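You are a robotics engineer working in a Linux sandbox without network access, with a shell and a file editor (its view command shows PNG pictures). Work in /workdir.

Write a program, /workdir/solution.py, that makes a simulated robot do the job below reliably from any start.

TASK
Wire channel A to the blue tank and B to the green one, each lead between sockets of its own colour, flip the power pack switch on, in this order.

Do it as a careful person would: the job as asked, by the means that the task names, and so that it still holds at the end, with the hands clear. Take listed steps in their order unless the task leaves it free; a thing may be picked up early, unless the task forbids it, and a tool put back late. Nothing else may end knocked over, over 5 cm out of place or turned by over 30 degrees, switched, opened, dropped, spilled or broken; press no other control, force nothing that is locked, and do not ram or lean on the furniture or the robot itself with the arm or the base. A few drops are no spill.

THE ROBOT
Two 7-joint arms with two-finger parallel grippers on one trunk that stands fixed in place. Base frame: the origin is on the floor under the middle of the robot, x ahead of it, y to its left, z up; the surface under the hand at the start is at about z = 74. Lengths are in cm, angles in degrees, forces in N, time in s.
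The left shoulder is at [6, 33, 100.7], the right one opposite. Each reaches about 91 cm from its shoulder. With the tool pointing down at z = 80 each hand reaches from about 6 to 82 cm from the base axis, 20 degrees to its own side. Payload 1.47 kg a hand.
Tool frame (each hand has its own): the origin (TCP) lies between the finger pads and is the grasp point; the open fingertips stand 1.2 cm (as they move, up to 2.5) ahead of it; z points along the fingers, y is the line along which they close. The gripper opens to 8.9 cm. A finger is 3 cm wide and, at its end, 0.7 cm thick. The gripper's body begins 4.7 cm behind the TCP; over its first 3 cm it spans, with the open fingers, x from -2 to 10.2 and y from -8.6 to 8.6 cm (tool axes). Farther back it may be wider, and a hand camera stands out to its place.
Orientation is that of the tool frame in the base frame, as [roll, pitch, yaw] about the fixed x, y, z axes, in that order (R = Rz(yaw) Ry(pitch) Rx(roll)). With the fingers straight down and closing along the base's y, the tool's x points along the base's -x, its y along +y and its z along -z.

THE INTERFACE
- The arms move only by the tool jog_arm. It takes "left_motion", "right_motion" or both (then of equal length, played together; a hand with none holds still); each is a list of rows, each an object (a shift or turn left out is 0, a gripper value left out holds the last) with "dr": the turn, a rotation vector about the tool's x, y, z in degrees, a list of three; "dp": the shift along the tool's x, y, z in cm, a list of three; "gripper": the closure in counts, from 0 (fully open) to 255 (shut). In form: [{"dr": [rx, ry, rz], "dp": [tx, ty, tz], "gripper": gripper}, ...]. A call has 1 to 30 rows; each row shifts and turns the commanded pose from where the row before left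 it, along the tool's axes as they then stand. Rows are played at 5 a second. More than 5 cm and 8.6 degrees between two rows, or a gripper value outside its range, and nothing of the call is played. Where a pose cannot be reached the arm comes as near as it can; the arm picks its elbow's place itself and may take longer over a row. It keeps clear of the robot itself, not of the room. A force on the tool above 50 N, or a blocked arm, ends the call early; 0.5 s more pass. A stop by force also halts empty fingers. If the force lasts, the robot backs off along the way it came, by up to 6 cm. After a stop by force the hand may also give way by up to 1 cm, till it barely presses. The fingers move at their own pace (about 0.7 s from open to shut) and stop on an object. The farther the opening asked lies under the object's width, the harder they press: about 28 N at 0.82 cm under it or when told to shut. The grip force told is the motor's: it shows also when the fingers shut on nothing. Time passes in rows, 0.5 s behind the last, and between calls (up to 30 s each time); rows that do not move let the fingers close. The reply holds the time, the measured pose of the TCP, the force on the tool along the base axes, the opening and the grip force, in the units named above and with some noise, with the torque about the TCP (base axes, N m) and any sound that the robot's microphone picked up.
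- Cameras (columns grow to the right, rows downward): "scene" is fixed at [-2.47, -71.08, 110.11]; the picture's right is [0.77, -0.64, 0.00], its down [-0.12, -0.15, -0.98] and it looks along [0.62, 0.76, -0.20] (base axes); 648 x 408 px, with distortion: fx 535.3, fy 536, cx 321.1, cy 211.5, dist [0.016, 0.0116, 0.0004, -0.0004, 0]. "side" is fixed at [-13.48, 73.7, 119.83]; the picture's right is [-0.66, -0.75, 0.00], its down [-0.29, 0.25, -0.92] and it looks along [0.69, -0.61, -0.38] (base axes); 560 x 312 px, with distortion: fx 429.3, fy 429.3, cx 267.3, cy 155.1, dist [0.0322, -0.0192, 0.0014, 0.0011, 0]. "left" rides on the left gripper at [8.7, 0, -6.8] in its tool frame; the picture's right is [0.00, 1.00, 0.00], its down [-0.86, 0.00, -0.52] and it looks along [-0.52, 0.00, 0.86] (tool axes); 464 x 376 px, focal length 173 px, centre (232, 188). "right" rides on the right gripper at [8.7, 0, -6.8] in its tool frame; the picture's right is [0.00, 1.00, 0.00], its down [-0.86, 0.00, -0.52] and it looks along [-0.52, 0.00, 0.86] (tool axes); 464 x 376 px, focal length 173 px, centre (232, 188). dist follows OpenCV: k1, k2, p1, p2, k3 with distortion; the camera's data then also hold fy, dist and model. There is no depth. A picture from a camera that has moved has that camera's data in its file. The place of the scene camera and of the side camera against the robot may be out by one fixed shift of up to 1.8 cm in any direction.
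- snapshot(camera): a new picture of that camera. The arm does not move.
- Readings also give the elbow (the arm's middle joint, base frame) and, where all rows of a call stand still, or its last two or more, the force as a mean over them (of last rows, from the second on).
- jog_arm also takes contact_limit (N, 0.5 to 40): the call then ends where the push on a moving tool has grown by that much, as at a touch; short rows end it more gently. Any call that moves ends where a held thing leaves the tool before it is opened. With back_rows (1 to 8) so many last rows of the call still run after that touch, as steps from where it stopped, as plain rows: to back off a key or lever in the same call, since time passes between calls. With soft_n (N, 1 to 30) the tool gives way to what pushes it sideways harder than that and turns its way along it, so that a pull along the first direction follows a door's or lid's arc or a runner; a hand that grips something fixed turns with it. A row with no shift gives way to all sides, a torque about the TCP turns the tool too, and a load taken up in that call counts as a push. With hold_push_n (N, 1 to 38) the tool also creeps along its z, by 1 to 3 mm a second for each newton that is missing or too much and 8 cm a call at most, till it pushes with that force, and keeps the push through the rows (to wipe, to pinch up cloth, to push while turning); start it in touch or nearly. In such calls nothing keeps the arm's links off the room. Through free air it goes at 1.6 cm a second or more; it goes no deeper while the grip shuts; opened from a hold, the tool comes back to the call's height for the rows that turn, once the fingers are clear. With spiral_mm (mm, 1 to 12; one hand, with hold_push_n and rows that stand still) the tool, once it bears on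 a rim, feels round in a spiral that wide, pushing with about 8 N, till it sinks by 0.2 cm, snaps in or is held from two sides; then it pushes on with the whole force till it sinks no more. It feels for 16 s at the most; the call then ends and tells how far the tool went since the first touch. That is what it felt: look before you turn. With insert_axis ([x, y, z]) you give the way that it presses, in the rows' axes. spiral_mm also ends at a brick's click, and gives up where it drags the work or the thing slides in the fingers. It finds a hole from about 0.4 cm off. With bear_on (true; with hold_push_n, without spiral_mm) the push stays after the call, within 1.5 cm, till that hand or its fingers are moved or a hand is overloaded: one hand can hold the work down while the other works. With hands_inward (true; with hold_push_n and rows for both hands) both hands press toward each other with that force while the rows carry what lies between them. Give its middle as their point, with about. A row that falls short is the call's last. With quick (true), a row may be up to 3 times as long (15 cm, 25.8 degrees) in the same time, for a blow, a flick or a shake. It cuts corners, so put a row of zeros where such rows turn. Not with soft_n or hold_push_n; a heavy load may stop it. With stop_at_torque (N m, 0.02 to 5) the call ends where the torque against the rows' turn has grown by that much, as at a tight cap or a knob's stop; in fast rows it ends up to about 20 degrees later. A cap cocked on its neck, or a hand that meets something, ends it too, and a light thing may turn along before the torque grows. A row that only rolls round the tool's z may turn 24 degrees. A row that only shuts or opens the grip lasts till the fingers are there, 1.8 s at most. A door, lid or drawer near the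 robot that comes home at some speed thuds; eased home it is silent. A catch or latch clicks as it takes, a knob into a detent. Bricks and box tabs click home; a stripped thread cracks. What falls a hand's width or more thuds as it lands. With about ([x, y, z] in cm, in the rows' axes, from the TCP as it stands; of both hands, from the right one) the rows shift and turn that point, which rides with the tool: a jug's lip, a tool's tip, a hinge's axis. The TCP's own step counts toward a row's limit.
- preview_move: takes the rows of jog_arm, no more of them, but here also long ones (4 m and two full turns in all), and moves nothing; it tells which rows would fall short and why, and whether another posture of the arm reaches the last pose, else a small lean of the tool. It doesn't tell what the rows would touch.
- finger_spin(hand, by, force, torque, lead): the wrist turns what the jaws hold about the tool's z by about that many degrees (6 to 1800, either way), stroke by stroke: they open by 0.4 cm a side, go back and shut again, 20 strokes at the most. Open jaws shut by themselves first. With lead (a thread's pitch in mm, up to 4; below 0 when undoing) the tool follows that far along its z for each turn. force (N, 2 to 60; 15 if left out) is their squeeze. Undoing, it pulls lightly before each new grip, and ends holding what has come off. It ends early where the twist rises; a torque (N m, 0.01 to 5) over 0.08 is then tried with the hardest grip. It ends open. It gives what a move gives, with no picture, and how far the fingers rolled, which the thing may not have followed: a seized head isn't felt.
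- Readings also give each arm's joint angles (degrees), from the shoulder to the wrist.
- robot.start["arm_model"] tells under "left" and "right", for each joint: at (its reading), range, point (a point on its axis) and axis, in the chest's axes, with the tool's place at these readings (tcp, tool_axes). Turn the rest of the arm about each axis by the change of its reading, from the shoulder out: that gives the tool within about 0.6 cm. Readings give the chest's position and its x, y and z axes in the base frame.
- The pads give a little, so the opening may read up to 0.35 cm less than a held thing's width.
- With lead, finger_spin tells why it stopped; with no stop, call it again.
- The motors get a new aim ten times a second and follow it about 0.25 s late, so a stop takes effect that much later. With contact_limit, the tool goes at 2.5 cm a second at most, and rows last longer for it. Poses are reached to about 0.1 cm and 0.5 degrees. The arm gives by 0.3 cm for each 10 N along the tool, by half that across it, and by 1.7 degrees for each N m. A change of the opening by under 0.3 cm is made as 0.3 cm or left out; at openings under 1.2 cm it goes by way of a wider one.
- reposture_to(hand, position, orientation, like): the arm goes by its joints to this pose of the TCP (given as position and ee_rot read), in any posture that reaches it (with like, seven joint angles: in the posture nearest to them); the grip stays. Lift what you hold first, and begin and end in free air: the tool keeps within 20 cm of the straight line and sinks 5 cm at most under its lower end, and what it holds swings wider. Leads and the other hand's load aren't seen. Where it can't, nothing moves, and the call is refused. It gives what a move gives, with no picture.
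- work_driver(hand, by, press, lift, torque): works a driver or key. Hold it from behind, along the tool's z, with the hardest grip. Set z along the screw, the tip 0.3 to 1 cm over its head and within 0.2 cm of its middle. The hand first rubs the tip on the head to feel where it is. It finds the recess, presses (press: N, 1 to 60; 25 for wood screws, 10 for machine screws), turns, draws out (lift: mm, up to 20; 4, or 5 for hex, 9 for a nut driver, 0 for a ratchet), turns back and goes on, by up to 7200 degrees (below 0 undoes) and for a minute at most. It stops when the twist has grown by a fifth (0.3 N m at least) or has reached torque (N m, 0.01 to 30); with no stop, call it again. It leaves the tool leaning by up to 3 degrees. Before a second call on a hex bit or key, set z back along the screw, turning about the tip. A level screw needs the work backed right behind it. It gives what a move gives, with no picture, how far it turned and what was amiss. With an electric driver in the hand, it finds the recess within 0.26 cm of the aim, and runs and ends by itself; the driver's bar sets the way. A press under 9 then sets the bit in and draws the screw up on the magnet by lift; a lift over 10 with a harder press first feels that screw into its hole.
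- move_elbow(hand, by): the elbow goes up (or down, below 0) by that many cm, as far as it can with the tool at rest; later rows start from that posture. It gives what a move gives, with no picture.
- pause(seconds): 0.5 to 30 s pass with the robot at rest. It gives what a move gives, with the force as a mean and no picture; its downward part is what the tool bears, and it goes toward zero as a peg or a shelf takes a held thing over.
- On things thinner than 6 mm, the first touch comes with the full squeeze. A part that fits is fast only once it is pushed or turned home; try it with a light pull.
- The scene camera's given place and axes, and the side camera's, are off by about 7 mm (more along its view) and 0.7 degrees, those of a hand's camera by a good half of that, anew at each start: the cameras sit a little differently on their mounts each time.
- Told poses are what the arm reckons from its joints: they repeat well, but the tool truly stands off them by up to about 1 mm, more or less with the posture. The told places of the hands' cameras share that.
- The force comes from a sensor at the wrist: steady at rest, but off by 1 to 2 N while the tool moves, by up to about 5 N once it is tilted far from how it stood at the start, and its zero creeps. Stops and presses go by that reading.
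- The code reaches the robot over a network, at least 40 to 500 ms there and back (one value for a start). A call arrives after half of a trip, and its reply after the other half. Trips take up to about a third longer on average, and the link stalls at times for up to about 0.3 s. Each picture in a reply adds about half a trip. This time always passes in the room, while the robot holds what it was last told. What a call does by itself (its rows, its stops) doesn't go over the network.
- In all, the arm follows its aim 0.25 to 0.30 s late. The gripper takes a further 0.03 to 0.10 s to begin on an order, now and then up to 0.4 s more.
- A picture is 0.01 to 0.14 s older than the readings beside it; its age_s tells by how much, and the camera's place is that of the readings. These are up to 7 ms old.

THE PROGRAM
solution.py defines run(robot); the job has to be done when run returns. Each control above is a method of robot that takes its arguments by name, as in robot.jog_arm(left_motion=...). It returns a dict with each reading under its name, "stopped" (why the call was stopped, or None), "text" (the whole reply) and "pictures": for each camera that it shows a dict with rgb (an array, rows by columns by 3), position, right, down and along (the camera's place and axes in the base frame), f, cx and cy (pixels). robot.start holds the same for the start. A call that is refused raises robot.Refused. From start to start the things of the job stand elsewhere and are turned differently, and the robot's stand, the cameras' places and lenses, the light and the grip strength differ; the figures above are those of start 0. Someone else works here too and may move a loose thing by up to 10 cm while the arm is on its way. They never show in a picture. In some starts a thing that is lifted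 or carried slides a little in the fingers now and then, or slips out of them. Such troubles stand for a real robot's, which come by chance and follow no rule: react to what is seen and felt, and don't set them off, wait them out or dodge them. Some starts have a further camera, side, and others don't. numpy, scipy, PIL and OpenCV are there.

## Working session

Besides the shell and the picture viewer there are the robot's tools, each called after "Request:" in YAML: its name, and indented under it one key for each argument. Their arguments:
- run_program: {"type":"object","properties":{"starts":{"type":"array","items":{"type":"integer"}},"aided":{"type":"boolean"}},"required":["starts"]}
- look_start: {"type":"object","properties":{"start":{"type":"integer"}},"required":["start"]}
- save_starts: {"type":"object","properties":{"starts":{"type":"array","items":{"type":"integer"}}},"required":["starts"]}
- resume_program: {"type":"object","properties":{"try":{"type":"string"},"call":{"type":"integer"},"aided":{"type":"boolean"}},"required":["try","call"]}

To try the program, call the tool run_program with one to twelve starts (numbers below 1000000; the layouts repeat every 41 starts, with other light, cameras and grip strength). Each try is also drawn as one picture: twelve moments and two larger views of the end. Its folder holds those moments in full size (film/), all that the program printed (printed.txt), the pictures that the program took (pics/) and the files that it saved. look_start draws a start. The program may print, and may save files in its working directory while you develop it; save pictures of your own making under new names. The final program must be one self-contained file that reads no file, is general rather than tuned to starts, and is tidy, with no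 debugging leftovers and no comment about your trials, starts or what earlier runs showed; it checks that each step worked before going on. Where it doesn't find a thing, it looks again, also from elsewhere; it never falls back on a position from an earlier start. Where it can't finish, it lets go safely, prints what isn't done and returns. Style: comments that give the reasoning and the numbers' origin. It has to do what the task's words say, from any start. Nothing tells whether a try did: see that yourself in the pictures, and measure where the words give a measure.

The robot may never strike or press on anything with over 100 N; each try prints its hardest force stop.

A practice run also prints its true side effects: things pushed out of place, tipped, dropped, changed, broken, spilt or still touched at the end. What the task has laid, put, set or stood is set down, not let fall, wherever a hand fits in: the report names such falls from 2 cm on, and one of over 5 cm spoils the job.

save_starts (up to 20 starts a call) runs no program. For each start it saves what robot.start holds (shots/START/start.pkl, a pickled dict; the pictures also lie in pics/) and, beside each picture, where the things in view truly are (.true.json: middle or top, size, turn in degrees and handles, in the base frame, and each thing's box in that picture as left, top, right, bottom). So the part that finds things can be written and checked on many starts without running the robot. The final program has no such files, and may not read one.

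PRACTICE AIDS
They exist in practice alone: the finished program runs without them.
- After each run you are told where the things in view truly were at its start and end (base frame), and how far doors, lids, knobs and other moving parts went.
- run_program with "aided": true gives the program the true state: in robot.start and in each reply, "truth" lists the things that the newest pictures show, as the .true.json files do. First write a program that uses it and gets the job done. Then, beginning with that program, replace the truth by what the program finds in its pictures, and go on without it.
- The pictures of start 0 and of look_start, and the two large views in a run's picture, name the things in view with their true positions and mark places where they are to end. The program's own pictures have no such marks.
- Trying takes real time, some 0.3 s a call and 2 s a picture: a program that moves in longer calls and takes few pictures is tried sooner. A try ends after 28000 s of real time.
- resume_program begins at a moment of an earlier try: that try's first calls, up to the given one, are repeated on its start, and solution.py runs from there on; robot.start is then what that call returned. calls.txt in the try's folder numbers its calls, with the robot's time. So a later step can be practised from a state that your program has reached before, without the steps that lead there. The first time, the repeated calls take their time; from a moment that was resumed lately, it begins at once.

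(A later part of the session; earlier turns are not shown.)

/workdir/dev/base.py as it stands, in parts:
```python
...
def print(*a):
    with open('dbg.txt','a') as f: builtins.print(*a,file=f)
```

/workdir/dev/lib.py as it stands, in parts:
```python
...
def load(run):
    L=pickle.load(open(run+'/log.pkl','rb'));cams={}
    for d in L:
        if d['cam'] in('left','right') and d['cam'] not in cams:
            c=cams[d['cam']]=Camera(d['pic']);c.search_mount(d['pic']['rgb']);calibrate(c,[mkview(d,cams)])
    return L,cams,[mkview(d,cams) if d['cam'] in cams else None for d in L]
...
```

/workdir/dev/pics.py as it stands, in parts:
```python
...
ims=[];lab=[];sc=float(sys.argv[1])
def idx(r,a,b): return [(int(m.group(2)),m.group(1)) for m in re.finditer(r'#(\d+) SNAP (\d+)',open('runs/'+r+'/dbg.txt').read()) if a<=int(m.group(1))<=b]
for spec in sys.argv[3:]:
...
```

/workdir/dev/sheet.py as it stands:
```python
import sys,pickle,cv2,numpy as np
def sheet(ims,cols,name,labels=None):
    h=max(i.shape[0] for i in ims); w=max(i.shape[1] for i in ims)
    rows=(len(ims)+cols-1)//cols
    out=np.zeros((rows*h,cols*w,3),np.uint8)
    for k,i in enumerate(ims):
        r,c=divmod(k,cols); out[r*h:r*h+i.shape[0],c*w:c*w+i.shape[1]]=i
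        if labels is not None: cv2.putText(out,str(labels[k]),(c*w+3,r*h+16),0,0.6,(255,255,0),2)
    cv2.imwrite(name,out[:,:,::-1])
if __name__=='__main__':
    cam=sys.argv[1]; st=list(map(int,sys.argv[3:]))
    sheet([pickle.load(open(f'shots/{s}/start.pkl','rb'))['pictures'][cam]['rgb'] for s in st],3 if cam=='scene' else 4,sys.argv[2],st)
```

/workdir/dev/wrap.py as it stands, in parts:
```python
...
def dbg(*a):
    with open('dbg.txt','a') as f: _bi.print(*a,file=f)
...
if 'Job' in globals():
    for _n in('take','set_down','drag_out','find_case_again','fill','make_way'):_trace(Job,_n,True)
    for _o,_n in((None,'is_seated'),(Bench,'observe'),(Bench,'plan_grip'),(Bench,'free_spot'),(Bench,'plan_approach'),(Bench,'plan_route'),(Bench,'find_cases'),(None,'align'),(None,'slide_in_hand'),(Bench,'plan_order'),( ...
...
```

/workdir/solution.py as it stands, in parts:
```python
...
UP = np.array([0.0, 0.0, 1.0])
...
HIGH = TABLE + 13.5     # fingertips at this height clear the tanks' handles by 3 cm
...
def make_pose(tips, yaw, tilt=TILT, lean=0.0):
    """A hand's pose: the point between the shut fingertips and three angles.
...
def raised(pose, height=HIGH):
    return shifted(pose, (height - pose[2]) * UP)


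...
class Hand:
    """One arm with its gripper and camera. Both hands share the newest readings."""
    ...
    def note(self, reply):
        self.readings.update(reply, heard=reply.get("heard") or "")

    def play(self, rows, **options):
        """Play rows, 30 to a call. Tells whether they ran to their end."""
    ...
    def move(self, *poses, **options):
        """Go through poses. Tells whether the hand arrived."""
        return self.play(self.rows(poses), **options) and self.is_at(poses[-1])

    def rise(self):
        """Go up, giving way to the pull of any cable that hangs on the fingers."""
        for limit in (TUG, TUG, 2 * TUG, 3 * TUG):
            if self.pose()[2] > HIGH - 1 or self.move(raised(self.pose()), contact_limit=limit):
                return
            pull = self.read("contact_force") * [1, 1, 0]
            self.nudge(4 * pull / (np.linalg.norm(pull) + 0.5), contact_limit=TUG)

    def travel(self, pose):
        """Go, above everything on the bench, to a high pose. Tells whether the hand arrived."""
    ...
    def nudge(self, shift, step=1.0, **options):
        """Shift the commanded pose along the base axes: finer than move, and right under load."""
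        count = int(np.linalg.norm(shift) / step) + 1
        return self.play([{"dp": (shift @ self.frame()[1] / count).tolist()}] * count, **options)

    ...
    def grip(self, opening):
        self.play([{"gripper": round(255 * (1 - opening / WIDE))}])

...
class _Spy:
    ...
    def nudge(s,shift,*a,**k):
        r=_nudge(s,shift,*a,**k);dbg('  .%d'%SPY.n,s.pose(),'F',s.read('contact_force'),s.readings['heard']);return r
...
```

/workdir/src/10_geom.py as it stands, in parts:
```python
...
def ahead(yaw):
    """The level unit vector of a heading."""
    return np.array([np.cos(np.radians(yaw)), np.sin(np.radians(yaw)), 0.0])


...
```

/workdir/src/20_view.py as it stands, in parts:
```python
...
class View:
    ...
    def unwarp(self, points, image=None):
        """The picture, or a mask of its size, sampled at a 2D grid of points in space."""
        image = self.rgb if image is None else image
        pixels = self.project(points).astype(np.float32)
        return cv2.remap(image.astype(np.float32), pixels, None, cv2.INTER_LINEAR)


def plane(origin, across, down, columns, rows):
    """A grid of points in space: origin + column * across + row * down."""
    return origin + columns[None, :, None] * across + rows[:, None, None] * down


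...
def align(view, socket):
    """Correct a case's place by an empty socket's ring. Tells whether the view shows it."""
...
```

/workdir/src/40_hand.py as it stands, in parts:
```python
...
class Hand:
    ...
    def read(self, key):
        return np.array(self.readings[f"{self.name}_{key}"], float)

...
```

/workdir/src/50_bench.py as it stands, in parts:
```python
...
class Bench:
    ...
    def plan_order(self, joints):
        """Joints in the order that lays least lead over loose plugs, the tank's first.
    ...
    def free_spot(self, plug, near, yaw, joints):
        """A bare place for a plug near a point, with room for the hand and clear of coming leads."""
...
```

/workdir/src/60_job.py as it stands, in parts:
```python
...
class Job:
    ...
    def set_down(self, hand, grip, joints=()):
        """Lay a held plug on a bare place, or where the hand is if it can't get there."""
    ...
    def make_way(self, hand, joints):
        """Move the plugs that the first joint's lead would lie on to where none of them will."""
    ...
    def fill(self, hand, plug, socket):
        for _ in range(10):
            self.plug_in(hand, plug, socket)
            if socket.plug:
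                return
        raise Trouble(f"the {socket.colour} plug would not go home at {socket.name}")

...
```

View /workdir/view/a.png

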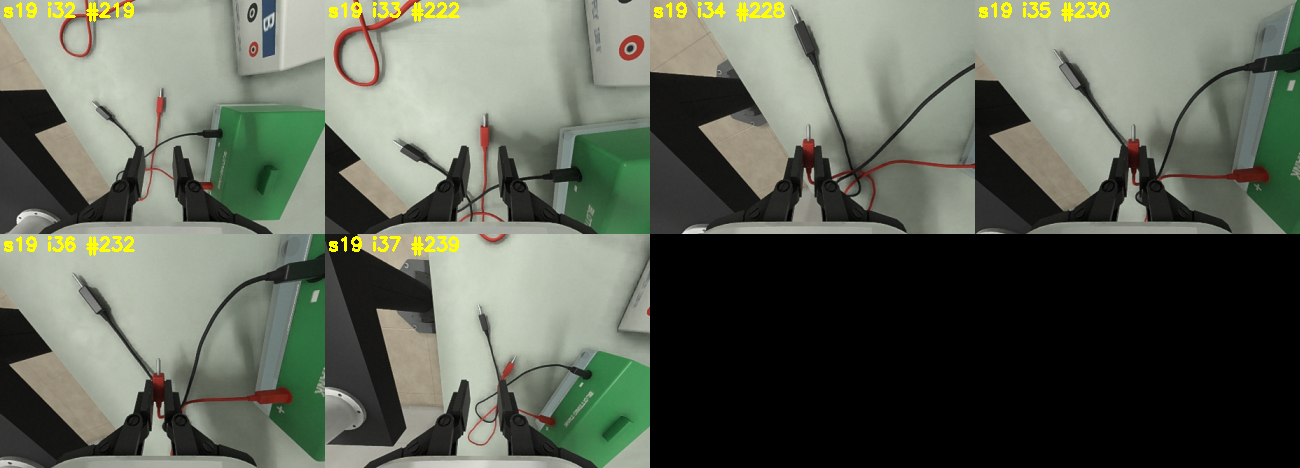

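```bash
cd /workdir && cat dev/vee.py; cat > /tmp/q.py <<'EOF'
import re,glob,numpy as np
for run in sorted(glob.glob('runs/02[45]_*')):
    T=open(run+'/dbg.txt').read();o=[]
    for n,k in(('blue','blue'),('green','green'),('pack','A')):
        a=re.search(r'== plan_order.*?<%s \w+ \[(.*?)\]'%k,T);b=re.search(r'== align \[<%s \w+ \[(.*?)\]>\] -> True'%k,T)
        if a and b:o.append((np.array(a.group(1).split(),float)-np.array(b.group(1).split(),float)).round(1))
    print(run[5:],*o,'op',*re.findall(r'take/grip .* op (1\.\d+|0\.\d+) ',T))
    print('    ',[(s,t,x) for x,t,s in re.findall(r'true in hand \[(.*?)\] (\d+)\n== align.*\n== slide.*-> (\S+)',T) if s!='None' and abs(float(s))>.2])
EOF
python /tmp/q.py | grep -v '^ *\[\]'
```

```text
exec(open('/workdir/dev/lib.py').read())
ims=[];lab=[]
def vee(a,b,arm=20,out=7):
    p,q=(s.mouth()-out*ahead(s.case.place[2]) for s in(a,b));d=q-p;n=np.cross(d,UP)/np.linalg.norm(d);n*=-np.sign(n[0])
    return np.array([a.mouth(),p,(p+q)/2+n*np.sqrt(max(arm**2-d@d/4,0)),q,b.mouth()])
for run in sorted(sum((glob.glob('runs/'+a+'*') if '_' not in a else ['runs/'+a] for a in sys.argv[2:]),[])):
    L,cams,V=load(run);b=Bench();k=0;last=None
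    for i,(d,v) in enumerate(zip(L,V)):
        tr=d.get('truth') or []
        for c in b.cases:
            try: p=trueplace(c.name,tr)
            except KeyError: p=None
            if p is not None: c.place=p
        if d['tag']=='check' and L[i-1]['tag']=='aim':
            k+=1
            if str(k) not in sys.argv[1]: continue
            side=int(d['cam']=='right');t=b.tanks[side];m=(t.place+b.pack.place)/2
            xs=m[0]+np.arange(6,-36,-.15);ys=m[1]+np.arange(27,-27,-.15)
            im=np.ascontiguousarray(v.unwarp(plane(np.array([0,0,74.8]),ahead(90),ahead(0),ys,xs)).astype(np.uint8))
            for s in t.sockets:
                o=[q for q in b.pack.sockets if q.name=='AB'[side] and q.colour==s.colour][0]
                P=vee(s,o);cv2.polylines(im,[np.c_[(ys[0]-P[:,1])/.15,(xs[0]-P[:,0])/.15].astype(np.int32)],False,(255,150,0) if s.colour=='red' else (0,120,255),1)
            ims.append(im);lab.append('%s k%d'%(run[5:],k))
sheet(ims,5,'view/a.png',lab)
024_start0 [-0.2  0.1  0.2] [-0.   0.   0.2] [-0.2  0.   0.2] op 1.2 1.2 1.2 1.24 1.2 1.2 1.2 1.2 1.36 1.2 1.2 1.2 1.2 1.2
024_start1 [ 0.  -0.1 -0.8] [-0.1  0.   0. ] [-0.1 -0.1 -0.2] op 1.2 1.2 1.2 1.2 1.2 1.2 1.2 1.2 0.0 0.0 1.2 1.2
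024_start3 [-0.1  0.1  0. ] [0.1 0.  0.2] [-0.1 -0.1  0.2] op 1.19 1.25 1.19 1.19 1.19 1.19 1.19 1.19 1.19 1.19 1.19
     [('0.44', '90', ' 0.7  -0.    2.42')]
024_start5 [ 0.2  0.1 -0.2] [-2.2 -0.8 -1.7] [ 0.1 -0.   0. ] op 1.97 1.19 1.19 1.19 1.19 1.19 1.19 1.19 1.19 1.19 1.19
024_start7 [0.2 0.  0.6] [ 0. -0.  0.] [ 0. -0.  0.] op 1.21 1.21 1.99 1.29 1.21 1.21 1.21 1.21 1.21 1.21 1.21 1.21
024_start8 [ 0. -0.  0.] [ 0.  -0.1 -0.4] [-0.   0.   0.2] op 1.2 1.2 1.2 1.99 1.2 1.2 1.2 1.99 0.61 1.2 1.2 1.2 1.2
025_start11 [-0.1  0.1  0. ] [0.  0.  0.2] [-0.   0.   0.2] op 1.2 1.2 1.2 1.32 1.2 1.2 1.2 1.2 1.2 1.2 1.24 1.2 1.2
     [('-0.38', '91', '-0.16  0.07  2.46'), ('-0.24', '89', '0.13 0.07 2.4 ')]
025_start12 [ 0.1  0.  -0.2] [ 0.1 -0.1  0.4] [ 0.1 -0.1  0.4] op 1.22 1.22 1.22 1.22 1.22 1.22 1.22 1.22
025_start14 [0.1 0.  0. ] [ 0.1 -0.1  0.4] [-0.1 -0.   0. ] op 1.2 1.2 1.2 1.2 1.2 1.2 1.2 1.2 1.2 1.2
025_start15 [ 0.1 -0.5 -0.8] [-0.1 -0.1  0. ] [-0.  -0.2 -0.4] op 1.2 1.2 1.99 1.2 1.2 1.2 1.2 1.99 1.2 1.2 1.2 1.2
     [('-0.26', '88', '0.19 0.05 2.27'), ('-0.22', '90', ' 0.27 -0.01  2.36')]
025_start16 [ 0.  -0.1  0. ] op 1.19 1.19 0.0
025_start18 [-0.1  0.   0. ] [-0.   0.1  0. ] [-0.1  0.1  0. ] op 1.19 1.19 1.99 1.19 1.19 1.99 1.33 1.19 1.19 1.19 1.19 1.19 1.19
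025_start19 [-0.  -0.2 -1.8] [ 0. -0.  0.] [-0.1 -0.1  0.4] op 1.22 1.22 1.22 1.22 1.22 1.22 1.22 1.22 0.0 0.0
025_start9 [-0.   0.   0.4] op 1.2
```

```bash
cd /workdir && cat > dev/ways.py <<'EOF'
exec(open('/workdir/dev/lib.py').read())
import re
ims=[];lab=[]
for run in sorted(sum((glob.glob('runs/'+a+'*') if '_' not in a else ['runs/'+a] for a in sys.argv[1:]),[])):
    T=open(run+'/dbg.txt').read();L=None
    for m in re.finditer(r'>> make_way.*?\n(.*?)== make_way(.*?)== fill',T,re.S):
        if 'set_down' not in m.group(1): continue
        if L is None: L,cams,V=load(run)
        old=[np.array(x.split(),float)[:2] for x in re.findall(r'== take -> <grip \[(.*?)\]',m.group(1))]
        new=[np.array(re.findall(r'== free_spot.*-> \[(.*?)\]',x)[-1].split(),float)[:2] for x in re.findall(r'>> set_down(.*?)== set_down',m.group(1),re.S)]
        i=int(re.findall(r'SNAP (\d+)',m.group(2))[-1]);c=old[0];S=.14
        xs=c[0]+np.arange(20,-16,-S);ys=c[1]+np.arange(18,-18,-S)
        im=np.ascontiguousarray(V[i].unwarp(plane(np.array([0,0,74.8]),ahead(90),ahead(0),ys,xs)).astype(np.uint8))
        px=lambda P:(int((ys[0]-P[1])/S),int((xs[0]-P[0])/S))
        for a,b in zip(old,new): cv2.circle(im,px(a),14,(0,120,255),1);cv2.arrowedLine(im,px(a),px(b),(0,160,0),1)
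        ims.append(im);lab.append(run[8:].replace('_start','s')+' '+re.search(r'>> fill.*> <(\w+ \w+)',m.group(2)).group(1))
sheet(ims,6,'view/a.png',lab)
EOF
python dev/ways.py 024 025
```

```text
Traceback (most recent call last):
  File "/workdir/dev/ways.py", line 11, in <module>
    i=int(re.findall(r'SNAP (\d+)',m.group(2))[-1]);c=old[0];S=.14
                                                      ~~~^^^
IndexError: list index out of range
```

View /workdir/view/a.png

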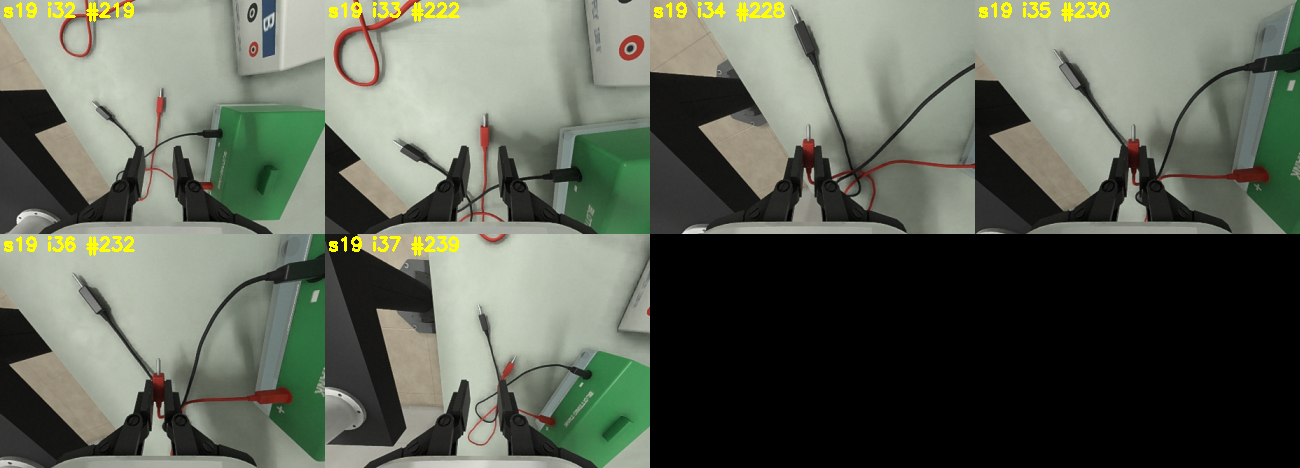

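```bash
cd /workdir && sed -i 's/== take -> <grip/== take +-> <grip/' dev/ways.py && python dev/ways.py 024 025 && echo ok
```

```text
ok
```

View /workdir/view/a.png

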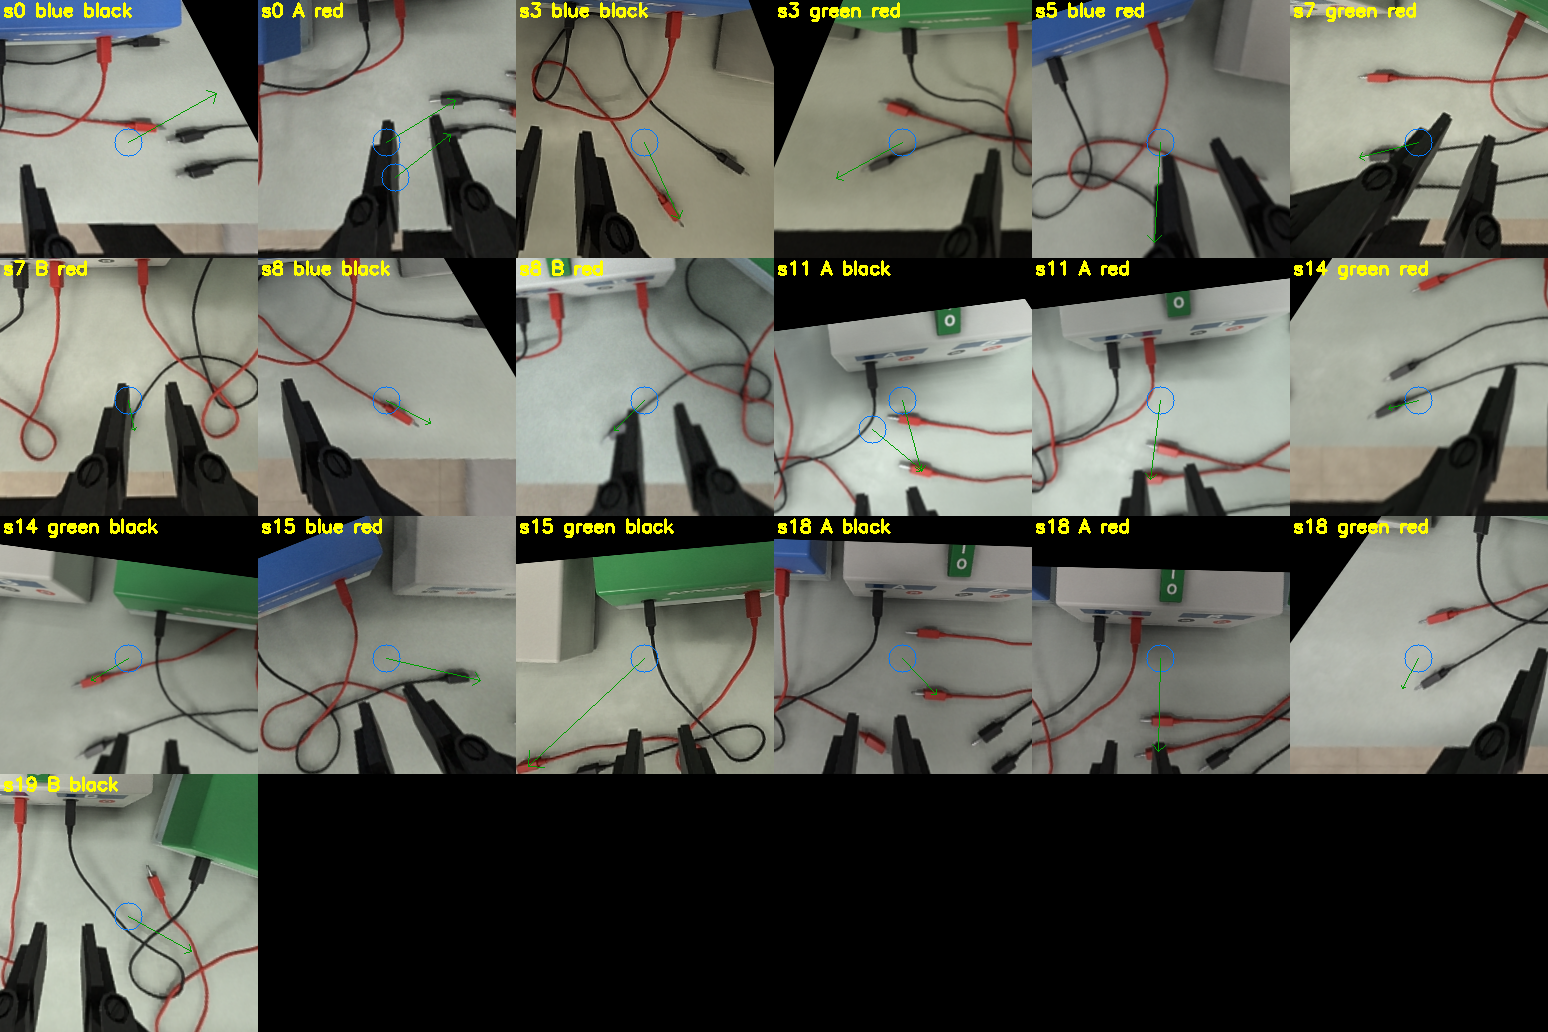

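```bash
cd /workdir && for r in 024_start1 024_start8 025_start18; do awk '/^>> drag_out/{p=1} p&&/drag_out \[|^  \.|plan_grip/{print} /plan_grip/{p=0}' runs/$r/dbg.txt | sed 's/  */ /g' | cut -c1-110; done; sed -n '/^def find_tank/,/^def align/p' src/20_view.py
```

```text
>> drag_out [<red [ 51.95 -17.83] 63>]
 .281 [ 52.01 -17.79 75.14 -146.4 -0.1 -0. ] F [ 0.1 -0.2 0.3] 
 .282 [ 55.1 -20.32 75.12 -146.4 -0.1 0.1 ] F [-1.1 0.9 3.8] 
== plan_grip [<red [ 54.58 -19.53] 57> 1] -> <grip [ 54.44 -19.73 74.38 56.63 0. 10. ] 3.0 True None>
>> drag_out [<red [ 53.76 -13.7 ] 104>]
 .227 [ 53.72 -13.65 75.15 104.5 0.2 -0.1 ] F [0.4 0.1 0.9] 
 .228 [ 51.68 -17.17 74.99 104.4 0.2 -0.1 ] F [0. 0.1 0.3] 
== plan_grip [<red [ 53.72 -14.66] 114> 1] -> <grip [ 55. -17.59 74.12 113.67 0. 0. ] 2.0 False None>
>> drag_out [<red [60.33 2.86] 82>]
 .85 [ 60.3 2.84 75.16 -188.2 0.1 -0.1 ] F [-0.4 -0.5 0.6] 
 .86 [ 59.52 -1.09 74.87 -188.2 0. -0. ] F [-0.4 0. 0.5] 
== plan_grip [<red [60.22 1.16] 88> 1] -> None
>> drag_out [<red [60.22 1.16] 88>]
 .96 [ 60.25 1.17 75.17 -181.9 -0.1 0.1 ] F [-0.3 -0.2 0.6] 
 .97 [ 58.33 -2.25 75.16 -181.9 -0.2 -0.2 ] F [1.3 1.7 4.8] 
== plan_grip [<red [55.39 3.34] 83> 1] -> <grip [55.36 3.09 74.38 82.7 0. 10. ] 2.0 True None>
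def find_tank(tank, views):
    """A tank's place, from its lid's silhouette fitted to the paint; None if it doesn't fit."""
    view, edge = max(((view, paint_edge(view, tank.name)) for view in views),
                     key=lambda item: len(item[1]))
    outline = view.drop(edge, TABLE + tank.size[2])[:, :2]
    if len(edge) < 100 or cv2.contourArea(outline.astype(np.float32)) < 150:    # a lid has 260 cm2
        return None

    def misfit(place):
        return hull_distance(view.project(tank.corners(place, LID_BOTTOM)), edge)

    limits = np.array([np.inf, np.inf, 80])     # the sockets face the robot
    fit = min((least_squares(misfit, [*outline.mean(0) - 5 * ahead(yaw)[:2], yaw],
                             bounds=(-limits, limits), loss="cauchy") for yaw in (-40, 0, 40)),
              key=lambda result: result.cost)
    return fit.x if np.median(np.abs(fit.fun)) < 2.5 else None


def pack_front():
    """Points on the pack (own axes) and their colours: labels, rings and rocker on grey."""
    front = box((0,), np.arange(-9.9, 10, 0.6), SOCKET_Z + np.arange(-1.5, 4, 0.6))
    top = box(np.arange(1, 4, 0.6), np.arange(-3, 3.1, 0.6), (ROCKER_Z,))
    points = np.r_[front, top]
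    left, above = points[:, 1], points[:, 2] - SOCKET_Z
    colours = np.full(points.shape, 1.0, np.float32)
    colours[(np.abs(np.abs(left) - 5) < 3.5) & (np.abs(above - 2.6) < 1)] = 0.35, 0.5, 0.75
    colours[(points[:, 0] > 0) & (np.abs(left) < 1)] = 0.3, 0.8, 0.4
    for _, colour, middle in PACK_SOCKETS:
        ring = np.hypot(left - middle, above) < RING_OUTER
        colours[ring] = (1, 0.45, 0.45) if colour == "red" else 0.4
    return points, colours


def find_pack(pack, views):
    """The pack's place: where on the bench its front matches best. None if nowhere well."""
    points, colours = pack_front()
    masks = [view.clear() for view in views]

    def match(spots, yaw):
        front = spots[:, None] + points @ level_axes(yaw)
        total, weight = 0.0, 0.3        # the 0.3 counts against a front that is barely seen
        for view, mask in zip(views, masks):
            shown = view.unwarp(front, mask) * ((spots - view.eye()) @ ahead(yaw) > 6)[:, None]
            total += shown.mean(1) * correlation(view.unwarp(front), colours, shown[..., None])
            weight += shown.mean(1)
        return total / weight

    def mismatch(place):
        return -match(np.array([[place[0], place[1], 0]]), place[2])[0]

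    spots = box(range(38, 82), range(-26, 27), (0,))
    guesses = [np.r_[spots[match(spots, yaw).argmax(), :2], yaw] for yaw in range(-36, 37, 6)]
    place, cost = min((refine(mismatch, guess, [0.5, 0.5, 3]) for guess in guesses),
                      key=lambda result: result[1])
    return place if cost < -0.5 else None


def correlation(seen, model, weight):
    """Weighted normalised correlation over the last two axes: points and channels."""
    weight = weight + np.float32(1e-6)
    seen, model = (a - (a * weight).sum(-2, keepdims=True) / weight.sum(-2, keepdims=True)
                   for a in (seen, model))
    both, first, second = ((a * b * weight).sum((-1, -2))
                           for a, b in ((seen, model), (seen, seen), (model, model)))
    return both / np.sqrt(first * second + 1e-9)


def refine(cost, guess, steps):
    """The nearest minimum of a cost, and its value."""
    simplex = np.r_[np.zeros((1, len(steps))), np.eye(len(steps))]
    fit = minimize(lambda scaled: cost(guess + scaled * steps), simplex[0], method="Nelder-Mead",
                   options={"initial_simplex": simplex, "xatol": 0.05, "fatol": 1e-3})
    return guess + fit.x * steps, fit.fun


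def find_ring(view, socket, reach):
    """The pixel of an empty socket's middle, within reach of where it is expected, or None."""
    yaw, step, radius = socket.case.place[2], 0.04, RING_OUTER + 0.2
    sight = socket.mouth() - view.eye()
    if sight @ ahead(yaw) < 0.2 * np.linalg.norm(sight):    # the front is seen edge-on
        return None
    half, margin = int(radius / step), int(reach / step)
    line = step * np.arange(-half - margin, half + margin + 1)
    front = plane(socket.mouth(), ahead(yaw - 90), -UP, line, line)
    rgb = view.unwarp(front)
    # Red and black rings both lack green and blue; the fronts all have one of them.
    light = rgb[..., 1] + rgb[..., 2]
    away = np.hypot(*np.meshgrid(line[margin:-margin], line[margin:-margin]))
    ring = (away < RING_OUTER) & (away > RING_INNER)
    model = cv2.GaussianBlur(1 - (ring | (away < HOLE)).astype(np.float32), (0, 0), 1.5)
    scores = cv2.matchTemplate(light, model, cv2.TM_CCOEFF_NORMED,
                               mask=(away < radius).astype(np.float32))
    shown = cv2.matchTemplate(view.unwarp(front, view.clear()), ring.astype(np.float32),
                              cv2.TM_CCORR) / ring.sum()
    scores = np.where((shown > 0.97) & np.isfinite(scores), scores, 0)
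    row, column = np.unravel_index(scores.argmax(), scores.shape)
    if scores[row, column] < 0.6 or not 0 < min(row, column) <= max(row, column) < 2 * margin:
        return None
    paint = rgb[row:row + len(ring), column:column + len(ring)][ring].mean(0)
    if (tint(paint, "red") > 0.06) != (socket.colour == "red"):
        return None
    return view.project(front[row + half, column + half])


def find_heading(view, socket, mouth):
    """A case's heading: that of the plane through a socket on which its edges lie most level."""
    _, width, height = socket.case.size
    lefts = np.arange(0.5 - width / 2, width / 2 - 0.5, 0.2) - socket.left
    ups = np.arange(-1, height + 1, 0.05) + TABLE - SOCKET_Z
    clear = view.clear()

    def sharpness(yaw):
        front = plane(mouth, ahead(yaw + 90), UP, lefts, ups)
        shown = view.unwarp(front, clear)[..., None] > 0.99
        steps = np.diff(np.log(view.unwarp(front) + 20), axis=0) * shown[1:] * shown[:-1]
        return np.sum(steps.sum(1) ** 2)

    return max(socket.case.place[2] + np.arange(-10, 10, 0.2), key=sharpness)


def align(view, socket):
```

```bash
cd /workdir && cat src/00*.py src/10*.py src/20*.py src/30*.py src/40*.py > solution.py && cat >> solution.py <<'EOF'
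def run(robot):
    np.set_printoptions(precision=2,suppress=True)
    robot.start.setdefault('pictures',{}).update(robot.snapshot(camera='left')['pictures'])
    h=Hand(robot,dict(robot.start),'left');h.note(robot.pause(seconds=.5))
    def where(p):
        T=robot.snapshot(camera='left')['truth']
        return min((np.array(t['centre']) for t in T if 'plug' in t['name']),key=lambda c:np.linalg.norm(c-p))
    def drag(c,pyaw,yaw,tilt,off,way,N):
        h.travel(make_pose(np.r_[c[:2],HIGH],yaw,tilt));c0=where(c);c=c0-.35*ahead(pyaw)
        pose=make_pose(c+1.8*UP+off*ahead(yaw),yaw,tilt)
        h.move(raised(pose));print('arr',h.move(pose,contact_limit=5))
        h.nudge(-1.5*UP,.15,contact_limit=3)
        h.play([{}]*3,hold_push_n=N);print(' pressed',h.pose(),h.read('contact_force'))
        for k in range(2):
            h.nudge(way/2,.25,hold_push_n=N);print('  ',h.pose(),h.read('contact_force'))
        h.rise();c1=where(c+way);print('moved',c1-c0,'of',way);return c1
    h.grip(0)
    b=drag(np.array([52.86,-.05,74.6]),-78,-180,0,.8,4*ahead(180),8)
    r=drag(np.array([41.9,-2,74.6]),-99,-99,0,0,4*ahead(81),8)
    r=drag(r,-99,-189,-10,.8,4*ahead(171),8)
    b=drag(b,-95,-180,-10,.8,4*ahead(180),3)
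EOF
```

```text
(no output)
```

Request:
resume_program:
  try: "025_start16"
  call: 94
  aided: true

```text
start 16: the program ran to its end; ended at 257 s after 45 calls; force stops 0; side effects: none; picture: runs/026_start16/film.png
truly, at the start (base frame, cm): red lead middle [41.6, 12.9, 74.2]; red plug middle [36.5, -2.7, 74.6], turned 71.0 degrees; red plug middle [41.8, -2.5, 74.6], turned 87.0 degrees; black lead middle [48.6, 15.7, 74.3]; black plug middle [46.1, 0.7, 74.6], turned 46.0 degrees; black plug middle [50.9, -0.6, 74.6], turned 69.0 degrees; black lead middle [42.9, -37.7, 74.3]; black plug middle [35.1, -23.9, 74.6], turned -66.0 degrees; black plug middle [40.1, -22.0, 74.6], turned 128.0 degrees; red lead middle [41.6, -27.5, 74.3]; red plug middle [39.1, -12.2, 74.6], turned 32.0 degrees; red plug middle [42.4, -11.8, 74.6], turned 69.0 degrees; power pack switch middle [57.6, -4.5, 83.4], turned to -12.0 degrees (shut -12.0, open 12.0); blue blotting tank middle [56.7, 22.4, 79.3], turned -90.0 degrees; power pack middle [64.3, -4.5, 78.6], turned -89.0 degrees; green blotting tank middle [64.3, -29.3, 79.3], turned -77.0 degrees
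truly, at the end (base frame, cm): red lead middle [41.0, 20.1, 75.1]; red plug middle [49.5, 16.3, 78.8], turned 129.0 degrees; red plug middle [42.8, 2.2, 74.6], turned 93.0 degrees; black lead middle [47.3, 23.2, 75.0]; black plug middle [49.5, 28.3, 78.8], turned 120.0 degrees; black plug middle [48.5, -0.2, 74.6], turned 56.0 degrees; black lead middle [42.9, -37.7, 74.3]; black plug middle [35.1, -23.9, 74.6], turned -66.0 degrees; black plug middle [40.1, -22.0, 74.6], turned 128.0 degrees; red lead middle [41.6, -27.5, 74.3]; red plug middle [39.1, -12.2, 74.6], turned 32.0 degrees; red plug middle [42.4, -11.8, 74.6], turned 69.0 degrees; power pack switch middle [57.6, -4.5, 83.4], turned to -12.0 degrees (shut -12.0, open 12.0); power pack middle [64.3, -4.5, 78.6], turned -89.0 degrees; blue blotting tank middle [56.7, 22.4, 79.3], turned -90.0 degrees; green blotting tank middle [64.3, -29.3, 79.3], turned -77.0 degrees
truly, parts that move: power pack switch turns from -12 (shut) to 12 (open) degrees: -12 at the start, -12 to -12 on the way, -12 at the end
arr True
 pressed [  51.98   -0.11   75.1  -179.6     0.     -0.3 ] [-3.6  2.  10. ]
   [  50.57   -0.12   75.11 -179.4     0.2    -1.1 ] [4.3 0.5 8.2]
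   [  48.62   -0.14   75.12 -179.4     0.2    -1.1 ] [4.3 0.5 8.2]
moved [-3.4  0.1  0. ] of [-4.  0.  0.]
arr True
 pressed [ 41.96  -1.45  75.12 -98.8   -0.3    0.1 ] [-3.6  3.4 10.7]
   [ 42.38   0.03  75.12 -99.     0.1    0.5 ] [-0.5 -4.4  8.1]
   [ 42.69   1.96  75.12 -99.     0.1    0.5 ] [-0.9 -4.3  8.3]
moved [0.7 3.5 0. ] of [0.63 3.95 0.  ]
arr True
 pressed [  41.87    2.14   75.05 -188.92    0.1   -10.1 ] [-2.8  2.8  8.6]
   [  39.98    2.51   74.34 -188.92    0.1    -9.9 ] [0. 0. 0.]
   [  38.67    2.51   74.19 -188.87    0.39  -10.5 ] [5.8 0.3 9.9]
moved [0.2 0.5 0. ] of [-3.95  0.63  0.  ]
arr True
 pressed [  48.61   -0.02   75.08 -179.54    0.2   -10.3 ] [-1.1  1.1  3.8]
   [  46.65   -0.11   74.94 -179.57    0.39  -10.  ] [-0.8  0.3  3.8]
   [  45.     -0.07   74.18 -179.39    0.49  -10.1 ] [2.4 0.5 4.3]
moved [-0.8  0.1  0. ] of [-4.  0.  0.]
```

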